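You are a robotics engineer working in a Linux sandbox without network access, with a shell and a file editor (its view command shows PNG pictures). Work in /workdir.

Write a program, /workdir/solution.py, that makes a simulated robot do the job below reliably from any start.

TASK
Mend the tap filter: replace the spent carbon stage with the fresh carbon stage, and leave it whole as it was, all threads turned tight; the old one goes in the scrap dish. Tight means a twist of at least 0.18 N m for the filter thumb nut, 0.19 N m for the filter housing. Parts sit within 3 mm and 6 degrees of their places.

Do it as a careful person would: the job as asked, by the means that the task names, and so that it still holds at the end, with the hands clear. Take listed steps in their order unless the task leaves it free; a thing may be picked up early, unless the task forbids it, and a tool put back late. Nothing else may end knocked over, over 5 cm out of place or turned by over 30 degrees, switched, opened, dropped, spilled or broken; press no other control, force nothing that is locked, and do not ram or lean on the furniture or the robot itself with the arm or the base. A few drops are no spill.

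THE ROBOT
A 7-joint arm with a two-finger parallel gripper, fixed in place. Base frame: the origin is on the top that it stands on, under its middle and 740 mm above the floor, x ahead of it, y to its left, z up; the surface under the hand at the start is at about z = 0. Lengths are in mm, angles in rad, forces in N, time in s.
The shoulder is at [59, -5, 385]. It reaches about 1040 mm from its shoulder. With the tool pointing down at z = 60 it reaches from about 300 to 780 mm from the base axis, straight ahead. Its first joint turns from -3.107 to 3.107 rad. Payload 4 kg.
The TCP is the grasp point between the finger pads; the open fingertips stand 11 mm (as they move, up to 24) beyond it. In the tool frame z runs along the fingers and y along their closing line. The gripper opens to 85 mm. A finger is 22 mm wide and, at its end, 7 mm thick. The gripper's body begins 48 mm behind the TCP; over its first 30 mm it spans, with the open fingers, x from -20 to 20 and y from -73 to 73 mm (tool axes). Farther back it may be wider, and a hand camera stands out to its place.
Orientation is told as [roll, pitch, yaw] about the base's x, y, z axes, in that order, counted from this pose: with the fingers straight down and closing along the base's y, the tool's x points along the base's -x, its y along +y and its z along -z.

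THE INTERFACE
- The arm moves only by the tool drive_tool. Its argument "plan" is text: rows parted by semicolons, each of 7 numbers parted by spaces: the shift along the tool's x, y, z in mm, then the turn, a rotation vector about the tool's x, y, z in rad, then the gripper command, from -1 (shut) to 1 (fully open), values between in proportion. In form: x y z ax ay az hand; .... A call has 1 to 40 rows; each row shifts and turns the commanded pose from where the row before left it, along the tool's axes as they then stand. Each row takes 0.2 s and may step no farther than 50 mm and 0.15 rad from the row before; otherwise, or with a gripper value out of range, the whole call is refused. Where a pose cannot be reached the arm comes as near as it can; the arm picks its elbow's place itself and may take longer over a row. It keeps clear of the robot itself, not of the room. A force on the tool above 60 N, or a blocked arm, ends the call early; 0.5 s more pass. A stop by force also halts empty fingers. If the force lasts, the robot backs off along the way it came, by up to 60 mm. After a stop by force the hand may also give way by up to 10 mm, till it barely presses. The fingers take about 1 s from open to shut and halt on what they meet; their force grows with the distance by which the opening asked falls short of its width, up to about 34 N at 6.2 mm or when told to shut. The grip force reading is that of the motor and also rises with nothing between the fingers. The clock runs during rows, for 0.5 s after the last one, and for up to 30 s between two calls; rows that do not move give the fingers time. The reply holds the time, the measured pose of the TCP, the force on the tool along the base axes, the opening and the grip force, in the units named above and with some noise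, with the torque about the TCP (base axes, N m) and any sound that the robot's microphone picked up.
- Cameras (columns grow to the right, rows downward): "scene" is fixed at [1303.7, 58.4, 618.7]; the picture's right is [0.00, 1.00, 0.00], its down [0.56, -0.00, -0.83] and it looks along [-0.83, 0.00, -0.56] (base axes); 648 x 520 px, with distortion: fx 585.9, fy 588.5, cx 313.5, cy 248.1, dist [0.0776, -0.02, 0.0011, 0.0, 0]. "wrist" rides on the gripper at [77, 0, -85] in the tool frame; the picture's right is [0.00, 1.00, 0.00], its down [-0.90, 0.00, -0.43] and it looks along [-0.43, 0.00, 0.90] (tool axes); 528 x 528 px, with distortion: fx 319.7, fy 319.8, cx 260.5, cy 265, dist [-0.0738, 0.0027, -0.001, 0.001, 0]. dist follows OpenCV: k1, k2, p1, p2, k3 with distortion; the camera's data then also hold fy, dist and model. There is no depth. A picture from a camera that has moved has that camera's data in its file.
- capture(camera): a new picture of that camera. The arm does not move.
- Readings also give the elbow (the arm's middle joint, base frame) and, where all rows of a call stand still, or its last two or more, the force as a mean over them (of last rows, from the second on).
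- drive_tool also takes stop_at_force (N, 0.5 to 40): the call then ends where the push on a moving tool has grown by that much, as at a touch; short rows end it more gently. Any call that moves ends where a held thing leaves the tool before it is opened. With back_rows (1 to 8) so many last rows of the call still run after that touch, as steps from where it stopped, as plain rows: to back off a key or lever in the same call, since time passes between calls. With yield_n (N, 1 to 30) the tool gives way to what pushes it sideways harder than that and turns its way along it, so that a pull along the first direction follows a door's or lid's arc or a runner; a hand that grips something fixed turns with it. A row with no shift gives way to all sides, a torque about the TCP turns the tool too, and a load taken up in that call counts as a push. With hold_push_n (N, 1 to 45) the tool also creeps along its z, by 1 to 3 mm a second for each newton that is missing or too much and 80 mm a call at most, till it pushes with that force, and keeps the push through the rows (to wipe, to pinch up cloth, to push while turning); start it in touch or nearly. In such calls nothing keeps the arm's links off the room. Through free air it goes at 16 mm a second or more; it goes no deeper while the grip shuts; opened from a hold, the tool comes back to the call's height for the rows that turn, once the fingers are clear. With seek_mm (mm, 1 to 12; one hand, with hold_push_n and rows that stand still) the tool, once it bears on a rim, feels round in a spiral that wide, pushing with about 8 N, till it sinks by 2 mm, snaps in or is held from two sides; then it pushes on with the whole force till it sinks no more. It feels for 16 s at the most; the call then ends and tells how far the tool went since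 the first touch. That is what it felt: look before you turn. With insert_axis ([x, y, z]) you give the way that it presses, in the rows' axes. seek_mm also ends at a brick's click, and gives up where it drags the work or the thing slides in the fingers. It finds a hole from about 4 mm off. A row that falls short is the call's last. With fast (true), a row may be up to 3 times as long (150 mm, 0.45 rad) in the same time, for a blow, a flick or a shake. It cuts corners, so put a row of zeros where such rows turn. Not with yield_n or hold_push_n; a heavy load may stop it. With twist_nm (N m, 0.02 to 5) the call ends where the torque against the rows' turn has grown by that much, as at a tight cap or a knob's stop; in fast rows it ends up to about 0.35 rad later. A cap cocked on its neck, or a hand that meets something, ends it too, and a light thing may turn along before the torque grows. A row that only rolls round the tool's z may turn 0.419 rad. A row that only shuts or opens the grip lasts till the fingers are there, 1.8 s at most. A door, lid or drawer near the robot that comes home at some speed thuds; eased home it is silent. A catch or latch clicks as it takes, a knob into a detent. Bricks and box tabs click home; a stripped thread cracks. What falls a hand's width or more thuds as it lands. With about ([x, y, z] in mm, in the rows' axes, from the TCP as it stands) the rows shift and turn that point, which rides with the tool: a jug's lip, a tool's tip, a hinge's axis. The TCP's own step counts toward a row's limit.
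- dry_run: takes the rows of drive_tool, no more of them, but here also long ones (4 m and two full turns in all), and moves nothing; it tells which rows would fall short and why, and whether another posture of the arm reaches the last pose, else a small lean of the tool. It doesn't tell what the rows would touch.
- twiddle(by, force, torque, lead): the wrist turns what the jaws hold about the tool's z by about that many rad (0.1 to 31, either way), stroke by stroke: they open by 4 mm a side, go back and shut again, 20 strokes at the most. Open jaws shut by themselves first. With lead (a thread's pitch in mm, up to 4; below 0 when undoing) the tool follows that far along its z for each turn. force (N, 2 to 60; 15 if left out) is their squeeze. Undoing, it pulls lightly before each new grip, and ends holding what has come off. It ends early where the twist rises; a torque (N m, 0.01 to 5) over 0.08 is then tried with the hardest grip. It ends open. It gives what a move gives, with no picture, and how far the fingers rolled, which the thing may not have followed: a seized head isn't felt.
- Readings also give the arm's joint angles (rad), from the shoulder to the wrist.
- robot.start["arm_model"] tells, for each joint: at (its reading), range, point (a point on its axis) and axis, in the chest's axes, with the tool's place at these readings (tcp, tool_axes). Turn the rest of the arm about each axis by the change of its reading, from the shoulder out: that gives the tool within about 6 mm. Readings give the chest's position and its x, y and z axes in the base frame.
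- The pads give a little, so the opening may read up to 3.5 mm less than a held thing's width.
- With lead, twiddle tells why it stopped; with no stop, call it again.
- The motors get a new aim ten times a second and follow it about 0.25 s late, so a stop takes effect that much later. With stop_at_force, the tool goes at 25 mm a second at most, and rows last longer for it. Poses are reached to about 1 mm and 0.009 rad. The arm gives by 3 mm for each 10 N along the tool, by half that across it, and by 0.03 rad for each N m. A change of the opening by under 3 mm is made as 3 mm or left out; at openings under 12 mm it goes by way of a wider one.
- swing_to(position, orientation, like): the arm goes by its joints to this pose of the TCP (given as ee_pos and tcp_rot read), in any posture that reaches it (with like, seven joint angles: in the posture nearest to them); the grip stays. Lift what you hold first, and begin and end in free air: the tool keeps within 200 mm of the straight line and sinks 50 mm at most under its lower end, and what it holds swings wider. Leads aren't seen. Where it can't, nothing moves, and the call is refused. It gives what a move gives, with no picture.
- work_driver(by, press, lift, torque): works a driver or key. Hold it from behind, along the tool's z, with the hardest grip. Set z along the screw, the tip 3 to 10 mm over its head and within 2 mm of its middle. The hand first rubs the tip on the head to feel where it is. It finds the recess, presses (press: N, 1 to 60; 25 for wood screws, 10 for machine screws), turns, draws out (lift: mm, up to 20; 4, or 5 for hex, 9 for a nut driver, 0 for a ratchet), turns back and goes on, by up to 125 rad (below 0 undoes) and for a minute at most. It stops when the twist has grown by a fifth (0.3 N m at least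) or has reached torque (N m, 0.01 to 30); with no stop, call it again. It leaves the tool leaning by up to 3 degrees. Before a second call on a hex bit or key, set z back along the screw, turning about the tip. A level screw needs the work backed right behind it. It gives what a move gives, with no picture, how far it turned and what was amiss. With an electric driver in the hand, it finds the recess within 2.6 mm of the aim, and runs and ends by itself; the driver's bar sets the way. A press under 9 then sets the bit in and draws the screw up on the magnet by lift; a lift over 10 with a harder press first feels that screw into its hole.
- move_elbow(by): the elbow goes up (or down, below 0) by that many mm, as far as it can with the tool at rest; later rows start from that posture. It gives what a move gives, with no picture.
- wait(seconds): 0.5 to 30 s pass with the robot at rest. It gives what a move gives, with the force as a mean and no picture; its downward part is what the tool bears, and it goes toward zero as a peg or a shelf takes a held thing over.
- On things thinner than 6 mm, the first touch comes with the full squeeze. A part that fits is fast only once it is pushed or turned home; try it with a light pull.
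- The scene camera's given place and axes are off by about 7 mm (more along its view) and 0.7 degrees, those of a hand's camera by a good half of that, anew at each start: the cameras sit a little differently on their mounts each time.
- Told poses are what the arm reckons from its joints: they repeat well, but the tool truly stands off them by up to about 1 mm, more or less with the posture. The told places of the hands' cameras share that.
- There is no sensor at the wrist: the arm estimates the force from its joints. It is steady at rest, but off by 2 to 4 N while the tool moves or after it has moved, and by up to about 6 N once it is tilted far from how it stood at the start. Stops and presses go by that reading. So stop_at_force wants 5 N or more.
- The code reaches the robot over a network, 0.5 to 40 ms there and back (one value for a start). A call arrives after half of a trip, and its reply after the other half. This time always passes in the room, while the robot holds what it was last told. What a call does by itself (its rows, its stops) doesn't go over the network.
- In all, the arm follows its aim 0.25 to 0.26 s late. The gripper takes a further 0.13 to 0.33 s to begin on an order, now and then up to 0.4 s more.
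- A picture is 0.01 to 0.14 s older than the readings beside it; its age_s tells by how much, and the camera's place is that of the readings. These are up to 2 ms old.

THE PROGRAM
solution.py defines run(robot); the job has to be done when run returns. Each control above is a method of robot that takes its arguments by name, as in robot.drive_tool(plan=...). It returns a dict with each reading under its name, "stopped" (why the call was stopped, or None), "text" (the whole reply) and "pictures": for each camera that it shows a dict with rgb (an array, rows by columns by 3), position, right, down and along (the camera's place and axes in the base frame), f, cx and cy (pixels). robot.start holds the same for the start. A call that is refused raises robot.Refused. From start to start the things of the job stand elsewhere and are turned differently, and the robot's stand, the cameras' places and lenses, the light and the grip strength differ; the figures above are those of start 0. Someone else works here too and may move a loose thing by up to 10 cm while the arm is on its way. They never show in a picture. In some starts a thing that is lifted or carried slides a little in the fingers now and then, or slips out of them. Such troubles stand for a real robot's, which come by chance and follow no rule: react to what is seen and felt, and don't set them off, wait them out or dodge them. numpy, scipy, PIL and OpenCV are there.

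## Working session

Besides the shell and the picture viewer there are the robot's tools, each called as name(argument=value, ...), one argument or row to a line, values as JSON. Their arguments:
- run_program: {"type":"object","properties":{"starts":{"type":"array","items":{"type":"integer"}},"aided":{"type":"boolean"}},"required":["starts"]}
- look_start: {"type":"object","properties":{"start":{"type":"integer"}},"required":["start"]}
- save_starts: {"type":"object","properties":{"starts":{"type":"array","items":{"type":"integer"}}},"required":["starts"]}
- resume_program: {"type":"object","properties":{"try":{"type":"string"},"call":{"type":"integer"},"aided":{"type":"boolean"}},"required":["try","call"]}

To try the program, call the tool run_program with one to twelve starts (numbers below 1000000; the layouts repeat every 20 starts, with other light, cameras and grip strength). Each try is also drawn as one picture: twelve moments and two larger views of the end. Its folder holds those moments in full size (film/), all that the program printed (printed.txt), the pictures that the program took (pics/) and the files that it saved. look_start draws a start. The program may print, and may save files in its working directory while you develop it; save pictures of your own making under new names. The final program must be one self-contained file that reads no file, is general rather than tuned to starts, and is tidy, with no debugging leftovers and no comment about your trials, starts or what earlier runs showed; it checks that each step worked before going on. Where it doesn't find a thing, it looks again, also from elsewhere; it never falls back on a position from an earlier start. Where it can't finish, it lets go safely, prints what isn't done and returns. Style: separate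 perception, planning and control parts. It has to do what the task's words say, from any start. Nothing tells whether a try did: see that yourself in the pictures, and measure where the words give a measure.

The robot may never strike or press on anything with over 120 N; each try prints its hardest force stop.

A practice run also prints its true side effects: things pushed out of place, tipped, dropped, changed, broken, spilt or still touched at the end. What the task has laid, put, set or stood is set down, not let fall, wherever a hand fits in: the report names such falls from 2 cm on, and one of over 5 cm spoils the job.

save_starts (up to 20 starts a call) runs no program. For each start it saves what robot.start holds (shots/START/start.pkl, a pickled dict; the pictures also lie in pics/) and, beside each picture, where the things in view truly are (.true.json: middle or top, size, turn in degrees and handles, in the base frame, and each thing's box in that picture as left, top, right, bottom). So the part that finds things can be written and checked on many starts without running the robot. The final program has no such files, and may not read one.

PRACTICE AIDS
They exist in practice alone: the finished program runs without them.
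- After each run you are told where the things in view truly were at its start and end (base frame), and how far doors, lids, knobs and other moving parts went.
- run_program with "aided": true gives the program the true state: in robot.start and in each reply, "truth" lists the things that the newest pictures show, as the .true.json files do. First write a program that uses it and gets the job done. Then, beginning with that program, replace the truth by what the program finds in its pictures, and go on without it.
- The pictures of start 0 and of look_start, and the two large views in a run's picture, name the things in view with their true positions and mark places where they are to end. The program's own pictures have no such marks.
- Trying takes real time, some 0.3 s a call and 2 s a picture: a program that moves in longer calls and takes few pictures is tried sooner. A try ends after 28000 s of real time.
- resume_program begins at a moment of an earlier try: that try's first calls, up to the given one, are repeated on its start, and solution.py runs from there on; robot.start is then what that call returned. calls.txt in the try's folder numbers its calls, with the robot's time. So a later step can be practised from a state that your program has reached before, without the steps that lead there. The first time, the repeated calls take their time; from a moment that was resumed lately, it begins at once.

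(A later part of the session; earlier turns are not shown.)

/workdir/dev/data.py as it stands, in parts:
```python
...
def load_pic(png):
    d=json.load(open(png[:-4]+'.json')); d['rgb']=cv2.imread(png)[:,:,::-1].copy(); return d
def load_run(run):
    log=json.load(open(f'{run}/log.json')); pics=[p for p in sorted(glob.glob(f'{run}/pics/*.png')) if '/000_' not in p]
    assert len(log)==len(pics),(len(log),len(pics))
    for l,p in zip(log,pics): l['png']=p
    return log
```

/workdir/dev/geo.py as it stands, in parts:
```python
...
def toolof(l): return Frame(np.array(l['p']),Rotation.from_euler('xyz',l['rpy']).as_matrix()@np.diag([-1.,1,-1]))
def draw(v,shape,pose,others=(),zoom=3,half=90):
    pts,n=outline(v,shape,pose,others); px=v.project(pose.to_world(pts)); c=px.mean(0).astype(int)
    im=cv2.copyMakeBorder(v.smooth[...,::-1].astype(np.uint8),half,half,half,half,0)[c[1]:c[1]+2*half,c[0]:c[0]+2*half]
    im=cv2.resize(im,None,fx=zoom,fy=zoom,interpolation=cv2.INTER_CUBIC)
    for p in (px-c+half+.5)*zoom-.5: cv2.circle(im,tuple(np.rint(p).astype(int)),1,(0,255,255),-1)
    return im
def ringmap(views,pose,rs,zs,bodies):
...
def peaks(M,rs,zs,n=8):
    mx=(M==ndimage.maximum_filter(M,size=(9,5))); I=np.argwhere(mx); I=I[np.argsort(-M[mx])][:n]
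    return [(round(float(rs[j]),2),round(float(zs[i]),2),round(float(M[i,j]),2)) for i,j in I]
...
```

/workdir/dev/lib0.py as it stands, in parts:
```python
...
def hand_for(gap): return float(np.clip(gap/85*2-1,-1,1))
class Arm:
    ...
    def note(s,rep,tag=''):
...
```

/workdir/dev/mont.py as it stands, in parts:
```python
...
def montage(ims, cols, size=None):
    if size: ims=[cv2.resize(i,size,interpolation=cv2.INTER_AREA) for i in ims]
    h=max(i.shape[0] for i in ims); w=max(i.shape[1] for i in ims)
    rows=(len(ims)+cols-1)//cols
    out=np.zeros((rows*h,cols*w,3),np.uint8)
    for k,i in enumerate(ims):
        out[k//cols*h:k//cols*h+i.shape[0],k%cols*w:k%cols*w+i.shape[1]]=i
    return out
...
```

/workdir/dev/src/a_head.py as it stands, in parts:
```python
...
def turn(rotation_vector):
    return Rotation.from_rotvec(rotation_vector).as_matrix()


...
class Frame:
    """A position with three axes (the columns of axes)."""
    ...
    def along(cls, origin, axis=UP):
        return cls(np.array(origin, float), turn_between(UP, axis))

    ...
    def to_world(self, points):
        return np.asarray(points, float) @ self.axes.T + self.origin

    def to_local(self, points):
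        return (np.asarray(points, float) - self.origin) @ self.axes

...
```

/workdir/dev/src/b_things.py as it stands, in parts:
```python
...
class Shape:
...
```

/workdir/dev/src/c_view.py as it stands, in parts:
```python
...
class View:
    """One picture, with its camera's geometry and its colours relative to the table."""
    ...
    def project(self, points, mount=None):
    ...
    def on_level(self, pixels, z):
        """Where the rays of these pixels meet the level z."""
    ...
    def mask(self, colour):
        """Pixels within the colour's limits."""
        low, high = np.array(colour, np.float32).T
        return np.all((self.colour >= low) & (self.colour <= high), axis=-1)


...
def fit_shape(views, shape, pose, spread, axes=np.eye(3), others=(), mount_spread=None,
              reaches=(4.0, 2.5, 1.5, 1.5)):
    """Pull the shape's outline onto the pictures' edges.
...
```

View /workdir/runs/012_start0/film.png

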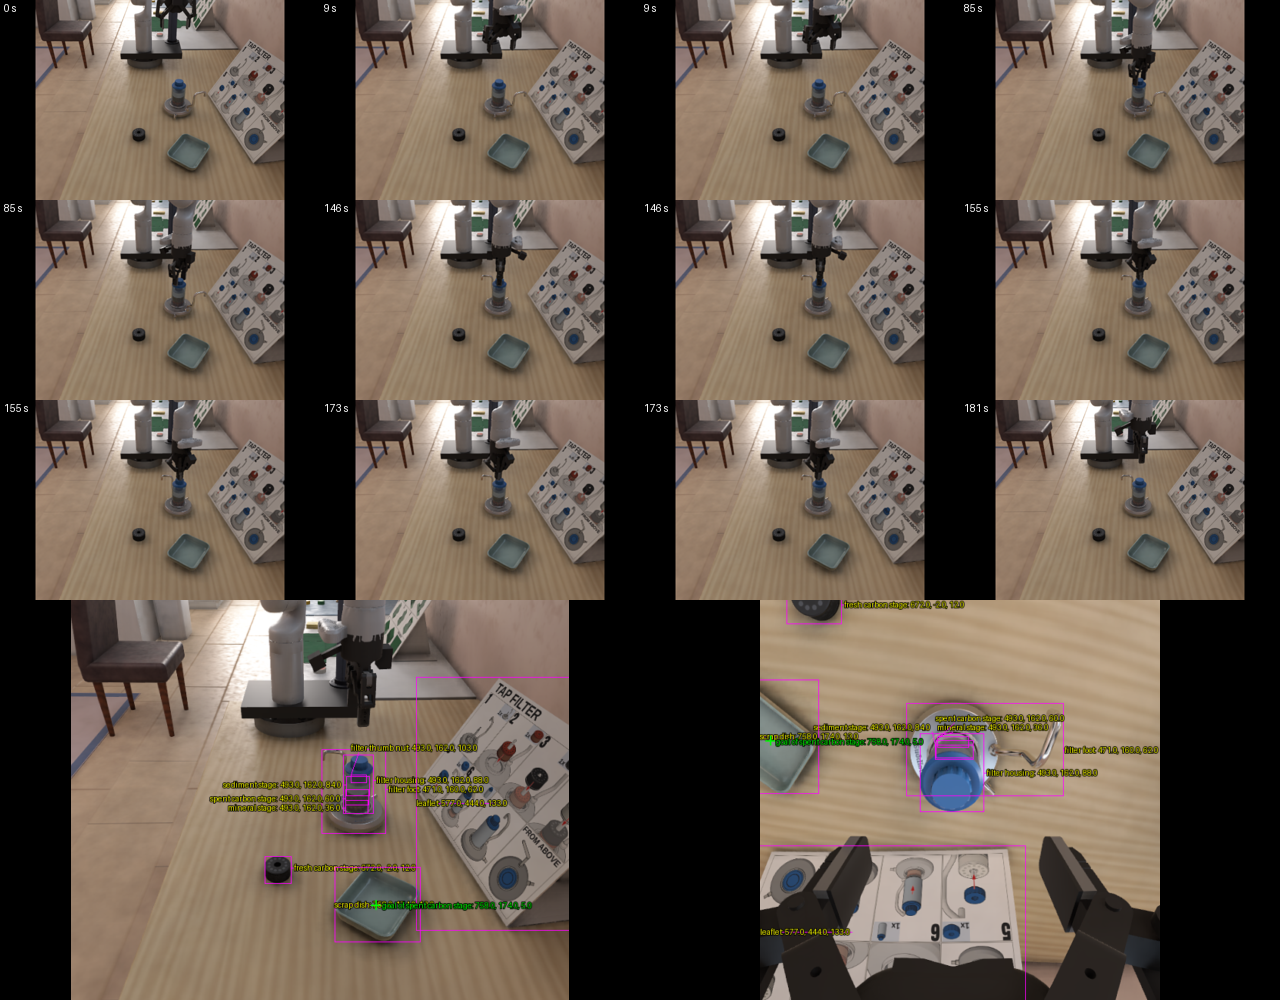

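```bash
cd /workdir && grep -h -i -E "twid|undo|rolled" runs/00[3-9]_start0/printed.txt | cut -c1-260 | head -8; cat > dev/e11.py <<'E'
def run(robot):
    a=Arm(robot); a.hand=hand_for(53.6)
    def st(tag):
        r=robot.wait(seconds=.5); a.last=r; a.note(robot.capture(camera='scene'),'cap')
        h,f=a.truth['filter housing'],a.truth['filter foot']
        print(tag,r['ee_pos'],r['ft_force'],r['wrist_torque'],'H',h['yaw'],h['tilt'],h['foot_top_z'],'F',f['yaw'],f['tilt'],f['foot_top_z'][0],r.get('stopped'))
    def drive(rows,**k): 
        r=robot.drive_tool(plan='; '.join(' '.join(str(v) for v in r) for r in rows),**k)
        if 'sound' in r['text']: print(r['text'][r['text'].find('sound'):][:80])
    st('begin')
    drive([[0,0,0,0,0,.4,a.hand]]*8); st('back')
    drive([[0,0,0,0,0,0,-1]]); st('shut')
    for i in range(8):
        drive([[0,0,-.18,0,0,-.38,-1]]); st('roll')
    for i in range(3):
        drive([[0,0,-1.5,0,0,0,-1]]); st('pull')
E
cat dev/lib0.py dev/e11.py > solution.py
```

```text
[twiddle] time_s: 37.2 | ee_pos: [495.6, 160.9, 149.0] | tcp_rot: [-0.004, 0.0, 0.883] | ft_force: [0.8, -0.3, -0.1] | mean force: [0.87, -0.3, -0.15] | wrist_torque: [0.07, 0.12, 0.06] | finger_gap: 53.6 | grasp_force: 0.0 | joint angles: [-0.155, 0.892, -0.8
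[twiddle] time_s: 107.5 | ee_pos: [495.8, 160.6, 160.3] | tcp_rot: [0.014, -0.003, 0.881] | ft_force: [-0.4, -1.1, -1.7] | wrist_torque: [0.13, 0.0, -0.03] | finger_gap: 36.0 | grasp_force: 33.4 | joint angles: [-0.222, 0.932, -0.963, 1.745, 0.901, 0.977, 2.92
[start] time_s: 107.5 | ee_pos: [495.6, 160.6, 160.3] | tcp_rot: [0.014, -0.004, 0.882] | ft_force: [-0.4, -1.1, -1.7] | wrist_torque: [0.13, 0.0, -0.03] | finger_gap: 36.0 | grasp_force: 34.0 | fingers rolled: -12.566 | strokes: 5 | stopped: it has come off i
[twiddle] time_s: 168.6 | ee_pos: [495.7, 160.6, 122.4] | tcp_rot: [0.0, -0.002, 0.874] | ft_force: [-0.8, -1.2, -0.7] | mean force: [-0.79, -1.18, -0.65] | wrist_torque: [0.19, -0.12, 0.05] | finger_gap: 47.7 | grasp_force: 0.1 | fingers rolled: -6.283 | stro
[twiddle] time_s: 242.1 | ee_pos: [495.7, 160.7, 126.3] | tcp_rot: [-0.01, -0.003, 0.876] | ft_force: [-1.1, -0.4, -1.5] | mean force: [-1.11, -0.36, -1.48] | wrist_torque: [0.02, -0.37, 0.07] | finger_gap: 47.7 | grasp_force: 0.1 | fingers rolled: -12.566 | s
[start] time_s: 242.1 | ee_pos: [495.4, 160.8, 126.3] | tcp_rot: [-0.01, -0.004, 0.876] | ft_force: [-1.1, -0.4, -1.5] | mean force: [-1.11, -0.36, -1.48] | wrist_torque: [0.02, -0.37, 0.07] | finger_gap: 47.7 | grasp_force: 0.1 | fingers rolled: -12.566 | str
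[twiddle] time_s: 314.8 | ee_pos: [495.9, 160.4, 129.4] | tcp_rot: [0.009, -0.007, 0.873] | ft_force: [-0.7, 0.1, 0.7] | mean force: [-0.77, 0.08, 0.71] | wrist_torque: [-0.05, -0.2, -0.01] | finger_gap: 47.1 | grasp_force: 0.1 | fingers rolled: -12.566 | stro
[twiddle] time_s: 351.6 | ee_pos: [495.9, 160.4, 135.6] | tcp_rot: [0.007, 0.002, 0.871] | ft_force: [-1.6, -0.8, -1.7] | wrist_torque: [0.1, -0.26, 0.05] | finger_gap: 30.7 | grasp_force: 33.8 | fingers rolled: -6.283 | strokes: 3 | stopped: it has come off i
```

resume_program(
  try="runs/012_start0",
  call=6,
  aided=true,
)

```text
start 0: the program ran to its end; ended at 115 s after 41 calls; force stops 0; side effects: filter housing is still touched; picture: runs/013_start0/film.png
truly, at the start (base frame, mm): filter foot middle [514.0, 173.0, 62.0], turned -48.0 degrees; mineral stage middle [495.0, 160.0, 36.0], turned -48.0 degrees; fresh carbon stage middle [672.0, -2.0, 12.0], turned -101.0 degrees; sediment stage middle [495.0, 160.0, 84.0], turned -48.0 degrees; filter thumb nut middle [495.0, 160.0, 103.0], turned -48.0 degrees; filter housing middle [495.0, 160.0, 83.0], turned -48.0 degrees; spent carbon stage middle [495.0, 160.0, 60.0], turned -48.0 degrees; filter scrap top [758.0, 174.0, 5.0], turned -36.0 degrees; leaflet middle [577.0, 444.0, 133.0], turned 9.0 degrees
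truly, at the end (base frame, mm): filter foot middle [502.0, 183.0, 62.0], turned -5.0 degrees; mineral stage middle [496.0, 161.0, 36.0], turned -5.0 degrees; fresh carbon stage middle [672.0, -2.0, 12.0], turned -101.0 degrees; sediment stage middle [496.0, 161.0, 84.0], turned -5.0 degrees; filter thumb nut middle [496.0, 161.0, 103.0], turned -5.0 degrees; filter housing middle [495.0, 162.0, 96.0], turned 117.0 degrees; spent carbon stage middle [496.0, 161.0, 60.0], turned -5.0 degrees; filter scrap top [758.0, 174.0, 5.0], turned -36.0 degrees; leaflet middle [577.0, 444.0, 133.0], turned 9.0 degrees; scrap dish middle [758.0, 174.0, 13.0], turned -36.0 degrees
[start] t: 85.4 | p: [495.8, 160.9, 155.3] | r: [0.007, -0.004, 0.889] | F: [1.0, -1.1, 0.4] | tq: [0.13, 0.05, -0.06] | gap: 53.6 | fingers rolled: -13.107 | strokes: 6 | j3,7 -0.98 2.90
begin [495.8, 160.9, 155.3] [1.0, -1.0, 0.4] [0.12, 0.06, -0.07] H -16.0 0 [30.0, 147.0] F -48.0 0 0.0 None
back [496.1, 161.4, 155.5] [-0.4, -0.5, -0.1] [-0.05, -0.28, -0.01] H -16.0 0 [30.0, 147.0] F -48.0 0 0.0 None
shut [496.2, 161.2, 155.7] [-0.1, -1.3, 0.2] [-0.04, -0.28, 0.02] H -16.0 0 [30.0, 147.0] F -48.0 0 0.0 None
roll [495.6, 160.8, 155.3] [0.2, -3.5, 0.3] [0.06, -0.11, -0.5] H -11.0 0 [30.0, 147.0] F -46.0 0 0.0 None
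roll [495.6, 161.4, 154.8] [0.8, 0.0, -1.9] [0.22, 0.02, -0.4] H 3.0 0 [30.0, 147.0] F -31.0 0 0.0 None
roll [495.7, 160.7, 154.9] [-2.2, -1.4, -1.2] [0.19, 0.05, -0.42] H 12.0 0 [30.0, 147.0] F -22.0 0 0.0 None
roll [495.9, 161.7, 157.7] [0.5, -1.3, -1.1] [0.32, 0.03, 0.08] H 30.0 0 [34.0, 151.0] F -5.0 0 0.0 None
roll [495.7, 161.3, 157.9] [0.3, -1.2, -0.3] [0.16, -0.01, 0.06] H 52.0 0 [34.0, 151.0] F -5.0 0 0.0 None
roll [496.0, 161.5, 156.9] [-0.3, -0.2, 0.1] [0.04, -0.03, 0.05] H 74.0 0 [33.0, 150.0] F -5.0 0 0.0 None
roll [495.8, 161.1, 156.7] [-0.3, -1.0, -1.3] [0.1, -0.04, -0.08] H 95.0 0 [32.0, 150.0] F -5.0 0 0.0 None
roll [495.9, 161.7, 156.9] [0.8, -1.0, -1.3] [0.1, 0.03, 0.01] H 117.0 0 [33.0, 150.0] F -5.0 0 0.0 None
pull [495.8, 161.5, 159.0] [0.5, -0.4, -1.2] [0.04, 0.01, -0.04] H 117.0 0 [35.0, 152.0] F -5.0 0 0.0 None
pull [495.9, 161.6, 159.7] [-0.2, -0.8, -0.9] [0.11, -0.07, -0.11] H 117.0 0 [35.0, 153.0] F -5.0 0 0.0 None
pull [495.7, 161.5, 161.3] [0.0, -0.5, -1.0] [0.13, -0.09, 0.06] H 117.0 0 [37.0, 155.0] F -5.0 0 0.0 None
```

```bash
cd /workdir && python3 - <<'E'
s=open('dev/e11.py').read()
i=s.index("    for i in range(8):")
open('dev/e12.py','w').write(s[:i]+'''
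    for i in range(8):
        drive([[0,0,-.6,0,0,0,-1]]); st('pull')
    for i in range(3):
        drive([[0,0,0,0,0,-.08,-1]]); st('roll')
''')
E
cat dev/lib0.py dev/e12.py > solution.py
```

```text
(no output)
```

resume_program(
  try="runs/012_start0",
  call=6,
  aided=true,
)

```text
start 0: the program ran to its end; ended at 113 s after 41 calls; force stops 0; side effects: filter housing is still touched; picture: runs/014_start0/film.png
truly, at the start (base frame, mm): filter foot middle [514.0, 173.0, 62.0], turned -48.0 degrees; mineral stage middle [495.0, 160.0, 36.0], turned -48.0 degrees; fresh carbon stage middle [672.0, -2.0, 12.0], turned -101.0 degrees; sediment stage middle [495.0, 160.0, 84.0], turned -48.0 degrees; filter thumb nut middle [495.0, 160.0, 103.0], turned -48.0 degrees; filter housing middle [495.0, 160.0, 83.0], turned -48.0 degrees; spent carbon stage middle [495.0, 160.0, 60.0], turned -48.0 degrees; filter scrap top [758.0, 174.0, 5.0], turned -36.0 degrees; leaflet middle [577.0, 444.0, 133.0], turned 9.0 degrees
truly, at the end (base frame, mm): filter foot middle [514.0, 173.0, 62.0], turned -48.0 degrees; mineral stage middle [495.0, 160.0, 36.0], turned -48.0 degrees; fresh carbon stage middle [672.0, -2.0, 12.0], turned -101.0 degrees; sediment stage middle [495.0, 160.0, 84.0], turned -48.0 degrees; filter thumb nut middle [495.0, 160.0, 103.0], turned -48.0 degrees; filter housing middle [495.0, 161.0, 93.0], turned -3.0 degrees; spent carbon stage middle [495.0, 160.0, 60.0], turned -48.0 degrees; filter scrap top [758.0, 174.0, 5.0], turned -36.0 degrees; leaflet middle [577.0, 444.0, 133.0], turned 9.0 degrees; scrap dish middle [758.0, 174.0, 13.0], turned -36.0 degrees
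[start] t: 85.4 | p: [495.8, 160.9, 155.3] | r: [0.007, -0.004, 0.889] | F: [1.0, -1.1, 0.4] | tq: [0.13, 0.05, -0.06] | gap: 53.6 | fingers rolled: -13.107 | strokes: 6 | j3,7 -0.98 2.90
begin [495.8, 160.9, 155.3] [1.0, -1.0, 0.4] [0.12, 0.06, -0.07] H -16.0 0 [30.0, 147.0] F -48.0 0 0.0 None
back [496.5, 161.2, 155.5] [0.0, -0.8, -0.6] [0.03, -0.21, -0.07] H -16.0 0 [30.0, 147.0] F -48.0 0 0.0 None
shut [496.4, 161.2, 155.7] [-0.5, -0.5, -0.3] [0.06, -0.19, -0.04] H -16.0 0 [30.0, 147.0] F -48.0 0 0.0 None
pull [496.4, 161.2, 155.7] [-0.6, -0.5, -0.3] [0.06, -0.18, -0.04] H -16.0 0 [30.0, 147.0] F -48.0 0 0.0 None
pull [496.4, 161.2, 155.7] [0.1, -0.6, -3.7] [0.04, -0.2, -0.04] H -16.0 0 [30.0, 147.0] F -48.0 0 0.0 None
pull [496.4, 161.2, 155.7] [0.0, -0.7, -3.8] [0.05, -0.2, -0.05] H -16.0 0 [30.0, 147.0] F -48.0 0 0.0 None
pull [496.5, 161.4, 157.6] [-0.2, -2.1, -0.1] [0.23, -0.12, 0.04] H -16.0 0 [32.0, 149.0] F -48.0 0 0.0 None
pull [496.2, 161.1, 158.4] [-0.6, -1.8, -0.7] [0.34, -0.16, 0.08] H -16.0 0 [33.0, 150.0] F -48.0 0 0.0 None
pull [496.2, 161.1, 158.4] [-0.6, -1.8, -0.7] [0.34, -0.16, 0.09] H -16.0 0 [33.0, 150.0] F -48.0 0 0.0 None
pull [496.2, 161.0, 159.2] [-0.8, -0.4, -1.1] [0.09, -0.21, 0.07] H -16.0 0 [34.0, 151.0] F -48.0 0 0.0 None
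pull [496.0, 161.0, 159.6] [-0.3, 0.0, -1.8] [-0.07, -0.13, 0.05] H -16.0 0 [34.0, 151.0] F -48.0 0 0.0 None
roll [495.7, 161.1, 159.2] [-0.3, -1.1, -1.7] [0.1, -0.09, 0.07] H -12.0 0 [34.0, 151.0] F -48.0 0 0.0 None
roll [496.4, 161.0, 159.6] [-1.3, 0.6, -2.6] [-0.14, -0.27, -0.02] H -8.0 0 [34.0, 152.0] F -48.0 0 0.0 None
roll [496.0, 161.1, 159.8] [-0.4, -0.6, -1.6] [0.15, -0.23, -0.07] H -3.0 1 [34.0, 152.0] F -48.0 0 0.0 None
```

```bash
cd /workdir
ls runs/012_start9/pics runs/005_start0/pics runs/004_start0/pics runs/009_start0/pics | grep png | tr '\n' ' '; python3 - <<'E'
import cv2,glob
from dev.mont import montage
P=sorted(glob.glob('runs/012_start9/pics/*wrist.png'))[1:4]+[glob.glob(f'runs/005_start0/pics/{n}*.png')[0] for n in ('063','074','081','084','095','097','101')]+sorted(glob.glob('runs/009_start0/pics/*.png'))[-2:]
ims=[cv2.imread(p) for p in P]
cv2.imwrite('dev/z.png',montage(ims,4,(440,440)))
E
```

```text
023_wrist.png 024_scene.png 027_wrist.png 031_wrist.png 034_wrist.png 036_wrist.png 038_wrist.png 041_wrist.png 042_scene.png 045_wrist.png 047_wrist.png 050_wrist.png 053_wrist.png 054_scene.png 058_wrist.png 061_wrist.png 063_wrist.png 064_scene.png 070_wrist.png 072_wrist.png 074_wrist.png 077_wrist.png 079_wrist.png 081_wrist.png 084_wrist.png 085_scene.png 091_wrist.png 093_wrist.png 095_wrist.png 097_wrist.png 099_wrist.png 101_wrist.png 103_wrist.png 104_scene.png 111_wrist.png 113_wrist.png 115_wrist.png 116_scene.png 211_wrist.png 214_wrist.png 216_wrist.png 218_wrist.png 219_scene.png 221_wrist.png 226_wrist.png 000_scene.png 000_wrist.png 013_wrist.png 018_wrist.png 021_wrist.png 027_wrist.png 
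```

View /workdir/dev/z.png

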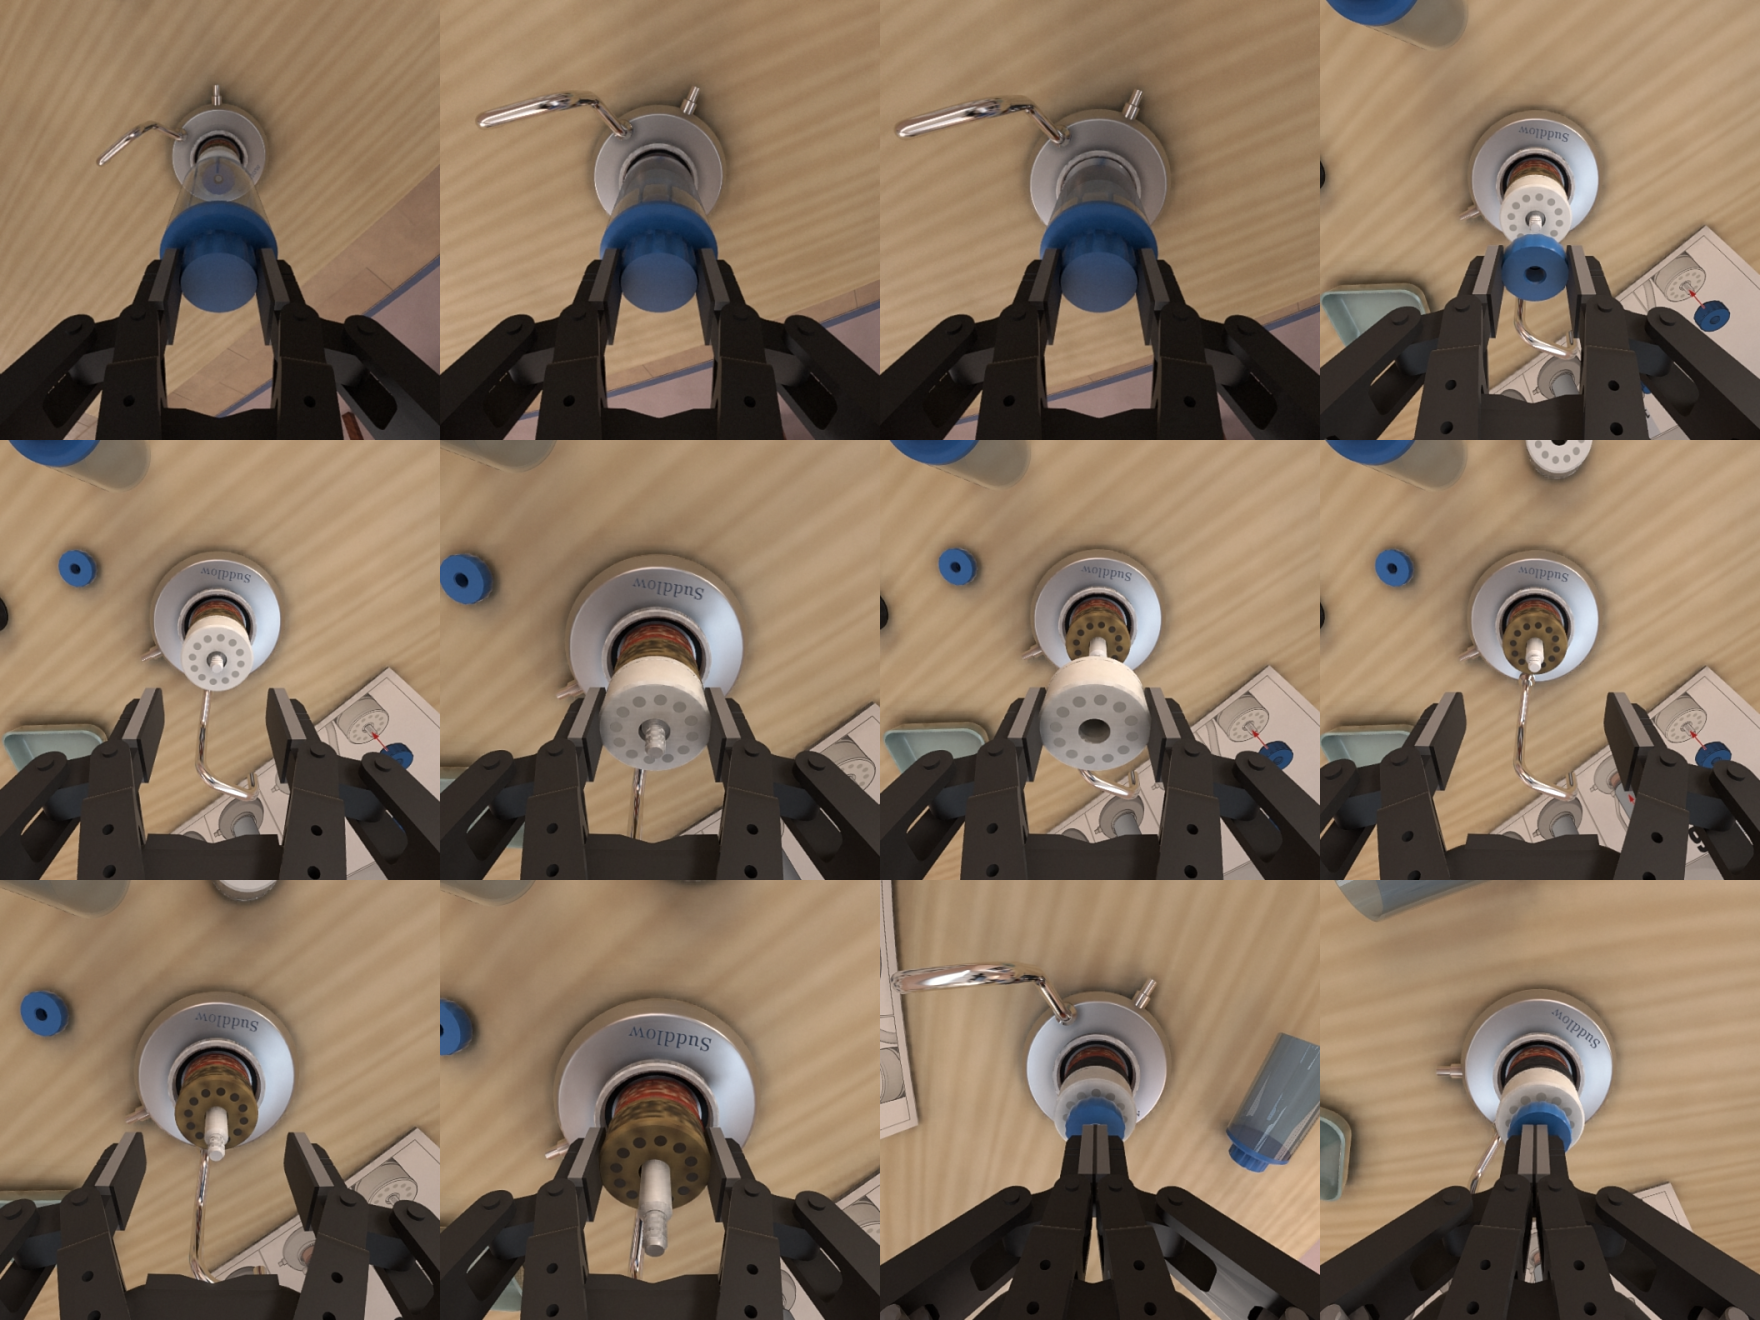

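```bash
cd /workdir && cat > dev/geo3.py <<'E'
from dev.geo import *
from dev.mont import montage
import pickle
mount=np.array([.98,3.25,.43,*np.radians([.11,.03,-.09])])
CAM=Frame(np.array([77,0,-85.]),np.array([[0,1,0],[-.9026,0,-.4305],[-.4305,0,.9026]]).T)
def V(run,n,gap=70):
    p=load_pic(glob.glob(f'runs/{run}_start0/pics/{n}*.png')[0]); v=View(p,mount)
    ax=v.told.axes@CAM.axes.T; v.tool=Frame(v.told.origin-ax@CAM.origin,ax); v.gap=gap; return v
if __name__=='__main__':
    ims=[]
    ST=Shape(((23,0,24),),((23,24),(6.5,24),(23,0)))
    NU=Shape(((15.5,0,15),),((14.5,15),(4.5,15),(15.5,0)))
    def go(name,views,shape,pose,wins,spread=[3,3,0,0,0,0]):
        f=fit_shape(views,shape,pose,spread,reaches=(8,4,2.5,1.5,1.5)); print(name,f.pose.origin,f.pose.axis,round(f.support,2))
        for rs,zs in wins: print('   ',peaks(ringmap(views,f.pose,rs,zs,[]),rs,zs,3))
        ims.append(draw(views[-1],shape,f.pose,zoom=3,half=73))
    W=[(np.arange(4,9,.2),np.arange(20,28,.5)),(np.arange(20,26,.2),np.arange(-4,28,.5))]
    go('sed',[V('005',n) for n in ('070','072','074','077','079')],ST,Frame.along([495.7,161,72]),W)
    go('spent',[V('005',n) for n in ('091','093','095','097','099')],ST,Frame.along([495.7,161,48]),W)
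    v=V('005','084',47.7); go('sedheld',[v],ST,Frame.along(v.tool.to_world([0,0,26])),W)
    W=[(np.arange(2,7,.2),np.arange(11,19,.5)),(np.arange(12,18,.2),np.arange(-4,19,.5))]
    v=V('005','063',31); go('nutheld',[v],NU,Frame.along(v.tool.to_world([0,0,25])),W)
    go('nut',[V('004',n) for n in ('034','036','038','041','045')],NU,Frame.along([495.7,161,96]),W)
    H=Shape(((28,0,96),(29.5,96,98),(27.4,98,102),(17,102,117)),((16.7,117.4),(29.8,97.2),(28,0)),((28,0,95),(18,103,117)))
    vs=[V('009',n,0) for n in ('214','216','218')]
    for v in vs:
        m=v.mask(((-1.2,-.3),(.4,1.3),(-2,.6))); n,l,st,c=cv2.connectedComponentsWithStats(m.astype(np.uint8)); print([(s[4],v.on_level(cc,28)[0].round()) for s,cc in zip(st[1:],c[1:]) if s[4]>100])
    ims+=[cv2.resize(v.smooth[...,::-1].astype(np.uint8),(438,438)) for v in vs]
    cv2.imwrite('dev/z.png',montage(ims,4))
    for s in range(20): print(np.round(pickle.load(open(f'shots/{s}/start.pkl','rb'))['joint angles'],1),end='')
    print(pickle.load(open(f'shots/0/start.pkl','rb')).keys())
E
python3 -m dev.geo3
```

```text
sed [495.48 161.44  72.  ] [0. 0. 1.] 0.61
    [(6.8, 24.0, 0.46), (4.2, 25.5, 0.43), (5.6, 27.0, 0.38)]
    [(23.2, 24.0, 0.47), (24.4, 23.0, 0.45), (24.2, 0.0, 0.43)]
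spent [495.6  161.74  48.  ] [0. 0. 1.] 0.65
    [(6.4, 25.0, 0.53)]
    [(24.8, 21.5, 0.54), (23.4, 24.0, 0.49), (25.6, -3.5, 0.42)]
sedheld [496.84 160.6  143.49] [0. 0. 1.] 0.68
    [(6.6, 24.0, 0.89), (4.2, 20.0, 0.62), (4.6, 27.0, 0.55)]
    [(23.2, 24.5, 0.72), (24.2, 0.5, 0.58), (23.0, -4.0, 0.54)]
nutheld [493.75 159.23 144.91] [0. 0. 1.] 0.45
    [(4.6, 14.5, 0.8), (2.0, 18.0, 0.48)]
    [(14.8, 15.5, 0.72), (13.8, 2.0, 0.57), (17.8, 11.5, 0.51)]
nut [495.53 162.1   96.  ] [0. 0. 1.] 0.51
    [(2.8, 11.5, 0.86), (4.2, 14.0, 0.81), (2.0, 17.5, 0.66)]
    [(15.4, 14.0, 0.73), (16.6, 11.5, 0.71), (17.8, -2.0, 0.52)]
[(np.int32(1913), array([465.,   0.,  28.]))]
[(np.int32(1622), array([482., 206.,  28.])), (np.int32(850), array([469.,   0.,  28.]))]
[(np.int32(447), array([523., 424.,  28.])), (np.int32(651), array([418., 390.,  28.])), (np.int32(1196), array([473., 154.,  28.])), (np.int32(598), array([468.,  -1.,  28.]))]
[-0.2  0.4 -0.8  1.7  0.3  1.2  2.5][ 0.4  0.2 -0.3  1.8  0.1  1.1  2.4][ 0.4  0.6  0.9  1.5 -0.5  1.2 -2.5][ 0.6  0.5 -0.1  1.3  0.1  1.3  2.4][ 0.   0.5  0.7  1.6 -0.4  1.1 -2.4][ 1.2  0.5 -0.1  1.6  0.1  1.   1.8][ 0.8  0.3 -0.1  1.8  0.1  1.1  2.1][ 0.4  0.6  0.9  1.5 -0.5  1.2 -2.5][ 0.1  0.6  0.7  1.5 -0.4  1.2 -2.4][ 0.7  0.8  1.4  1.5 -0.8  1.5 -2.5][ 0.7  0.6 -0.2  1.5  0.1  1.1  2.2][-0.7  0.4  0.1  1.8 -0.1  0.9 -2.3][ 1.   0.3 -0.1  1.6  0.   1.2  2.1][ 0.6  0.5 -0.2  1.4  0.1  1.3  2.4][ 0.1  0.6 -0.6  1.5  0.3  1.2  2.4][-1.8  0.4  0.1  1.5 -0.   1.2 -1.3][-1.2  0.3  0.1  1.7 -0.   1.2 -1.8][ 0.5  0.5 -0.3  1.4  0.1  1.2  2.4][ 1.1  0.4 -0.1  1.6  0.   1.1  1.9][-1.1  0.6  0.2  1.4 -0.1  1.2 -1.8]dict_keys(['stopped', 'text', 'time_s', 'ee_pos', 'tcp_rot', 'ft_force', 'wrist_torque', 'finger_gap', 'grasp_force', 'joint angles', 'elbow',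 'chest position', 'chest axes', 'pictures', 'arm_model'])
```

View /workdir/dev/z.png

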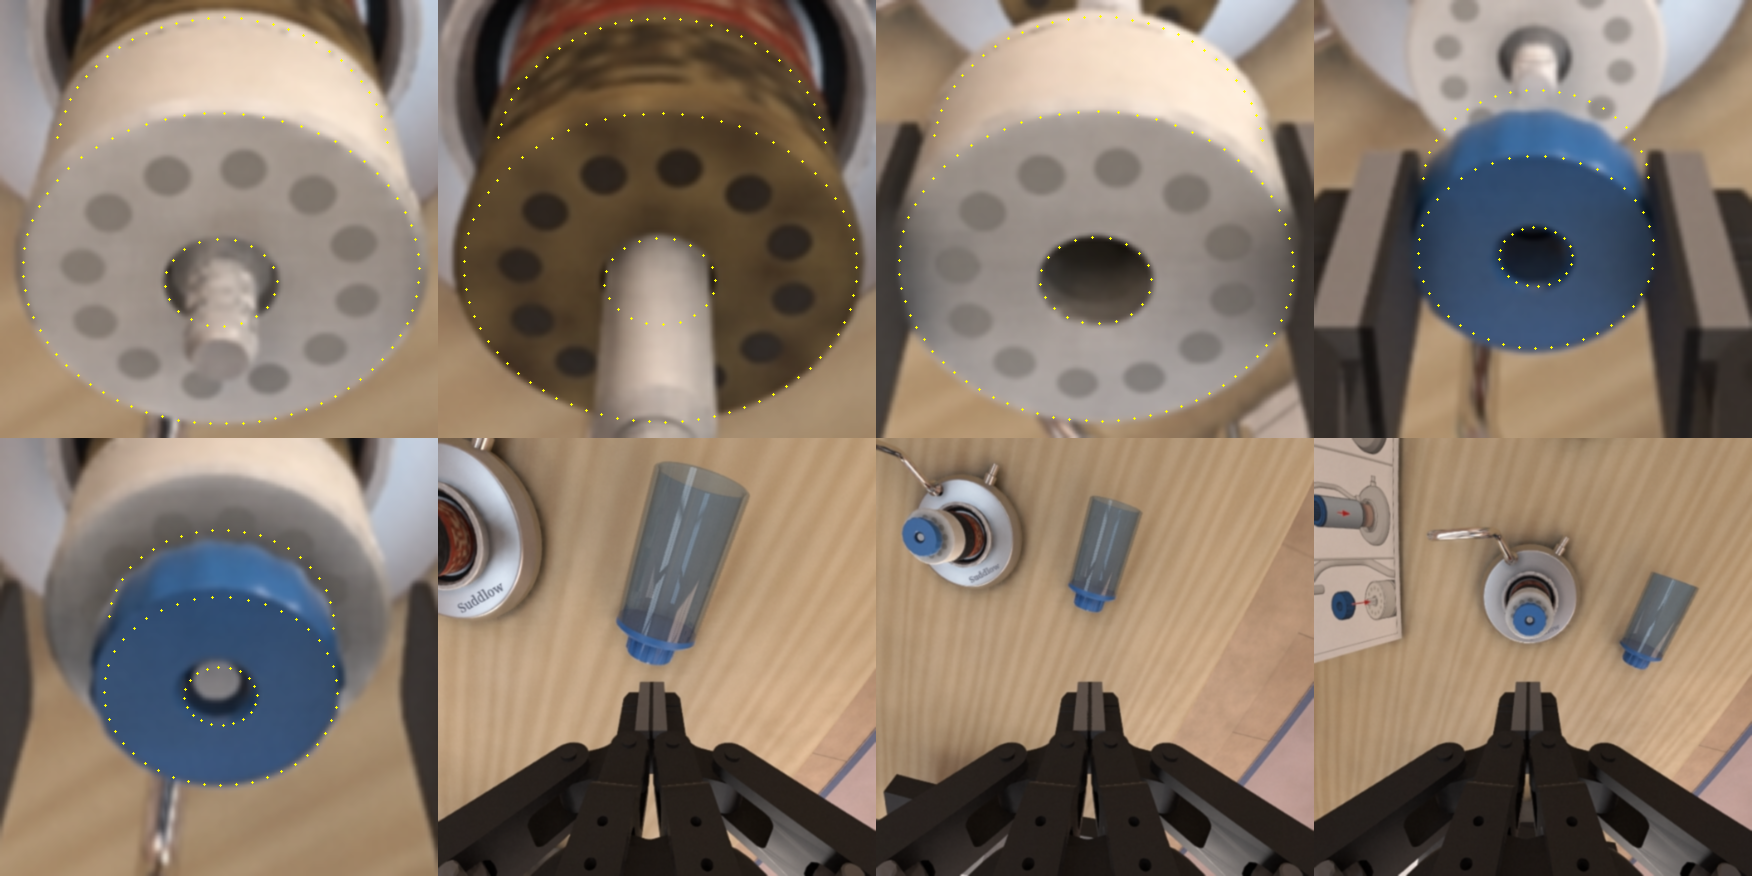

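```bash
cd /workdir
cat > dev/geo4.py <<'E'
from dev.geo import *
from dev.mont import montage
L=load_run('runs/011_start9'); mount=np.array([0.01,1.36,2.92,*np.radians([-.37,-.26,-.04])])
V=[View(load_pic(l['png']),mount,toolof(l),l['gap']) for l in L[:6]]
foot=Frame(np.array([620.6,-174,0]),turn(np.radians(141)*UP))
P={'base':{4:(325,247),5:(260,140),0:(262,132),1:(305,203)},'bend':{4:(375,280),5:(259,96),1:(330,222),2:(209,244)},'top':{4:(412,322),5:(256,84),3:(163,360),1:(349,238),0:(255,96),2:(197,272)},
'end':{4:(479,269),5:(136,40),3:(195,410),1:(389,204),0:(198,76),2:(217,304)},'noz':{4:(462,252),3:(202,392),1:(385,198)},'stub':{5:(352,148),3:(157,194),0:(324,136),2:(188,169)}}
for n,d in P.items():
    r=least_squares(lambda x: np.concatenate([V[i].project(x)-p for i,p in d.items()]),[620,-174,80]); l=foot.to_local(r.x)
    print(n,l,round(math.hypot(*l[:2]),1),round(math.degrees(math.atan2(l[1],l[0])),1),round(np.abs(r.fun).max(),1))
ims=[]
for s in (0,9,10,11):
    L=load_run(f'runs/011_start{s}')
    for l in (L[1],L[7]):
        v=View(load_pic(l['png']),None,toolof(l),l['gap']); c=v.colour
        im=v.smooth[...,::-1].astype(np.uint8)//2
        im[v.mask(((-.045,.03),(-.07,.03),(-.8,.45)))]=(0,160,220)
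        im[v.mask(((-1.4,-.33),(.42,1.4),(-2,.6)))]=(255,0,0)
        im[v.mask(((-.3,-.02),(.1,.42),(-2.6,-.45)))]=(255,0,255)
        im[v.mask(((-.42,-.185),(.1,.33),(-.7,.5)))]=(0,255,0)
        im[v.mask(((-.03,.25),(-.5,-.09),(-1.6,-.2)))]=(0,0,255)
        ims.append(im)
cv2.imwrite('dev/z.png',montage(ims,4,(400,400)))
E
python3 -m dev.geo4
```

```text
base [ 1.38 54.3  22.58] 54.3 88.5 1.0
bend [ 0.27 80.93 63.5 ] 80.9 89.8 4.4
top [ -1.39  84.59 113.91] 84.6 90.9 7.1
end [-44.34 102.43 112.98] 111.6 113.4 2.2
noz [-46.48 103.69  94.44] 113.6 114.1 1.4
stub [67.83 46.19 15.82] 82.1 34.3 1.5
```

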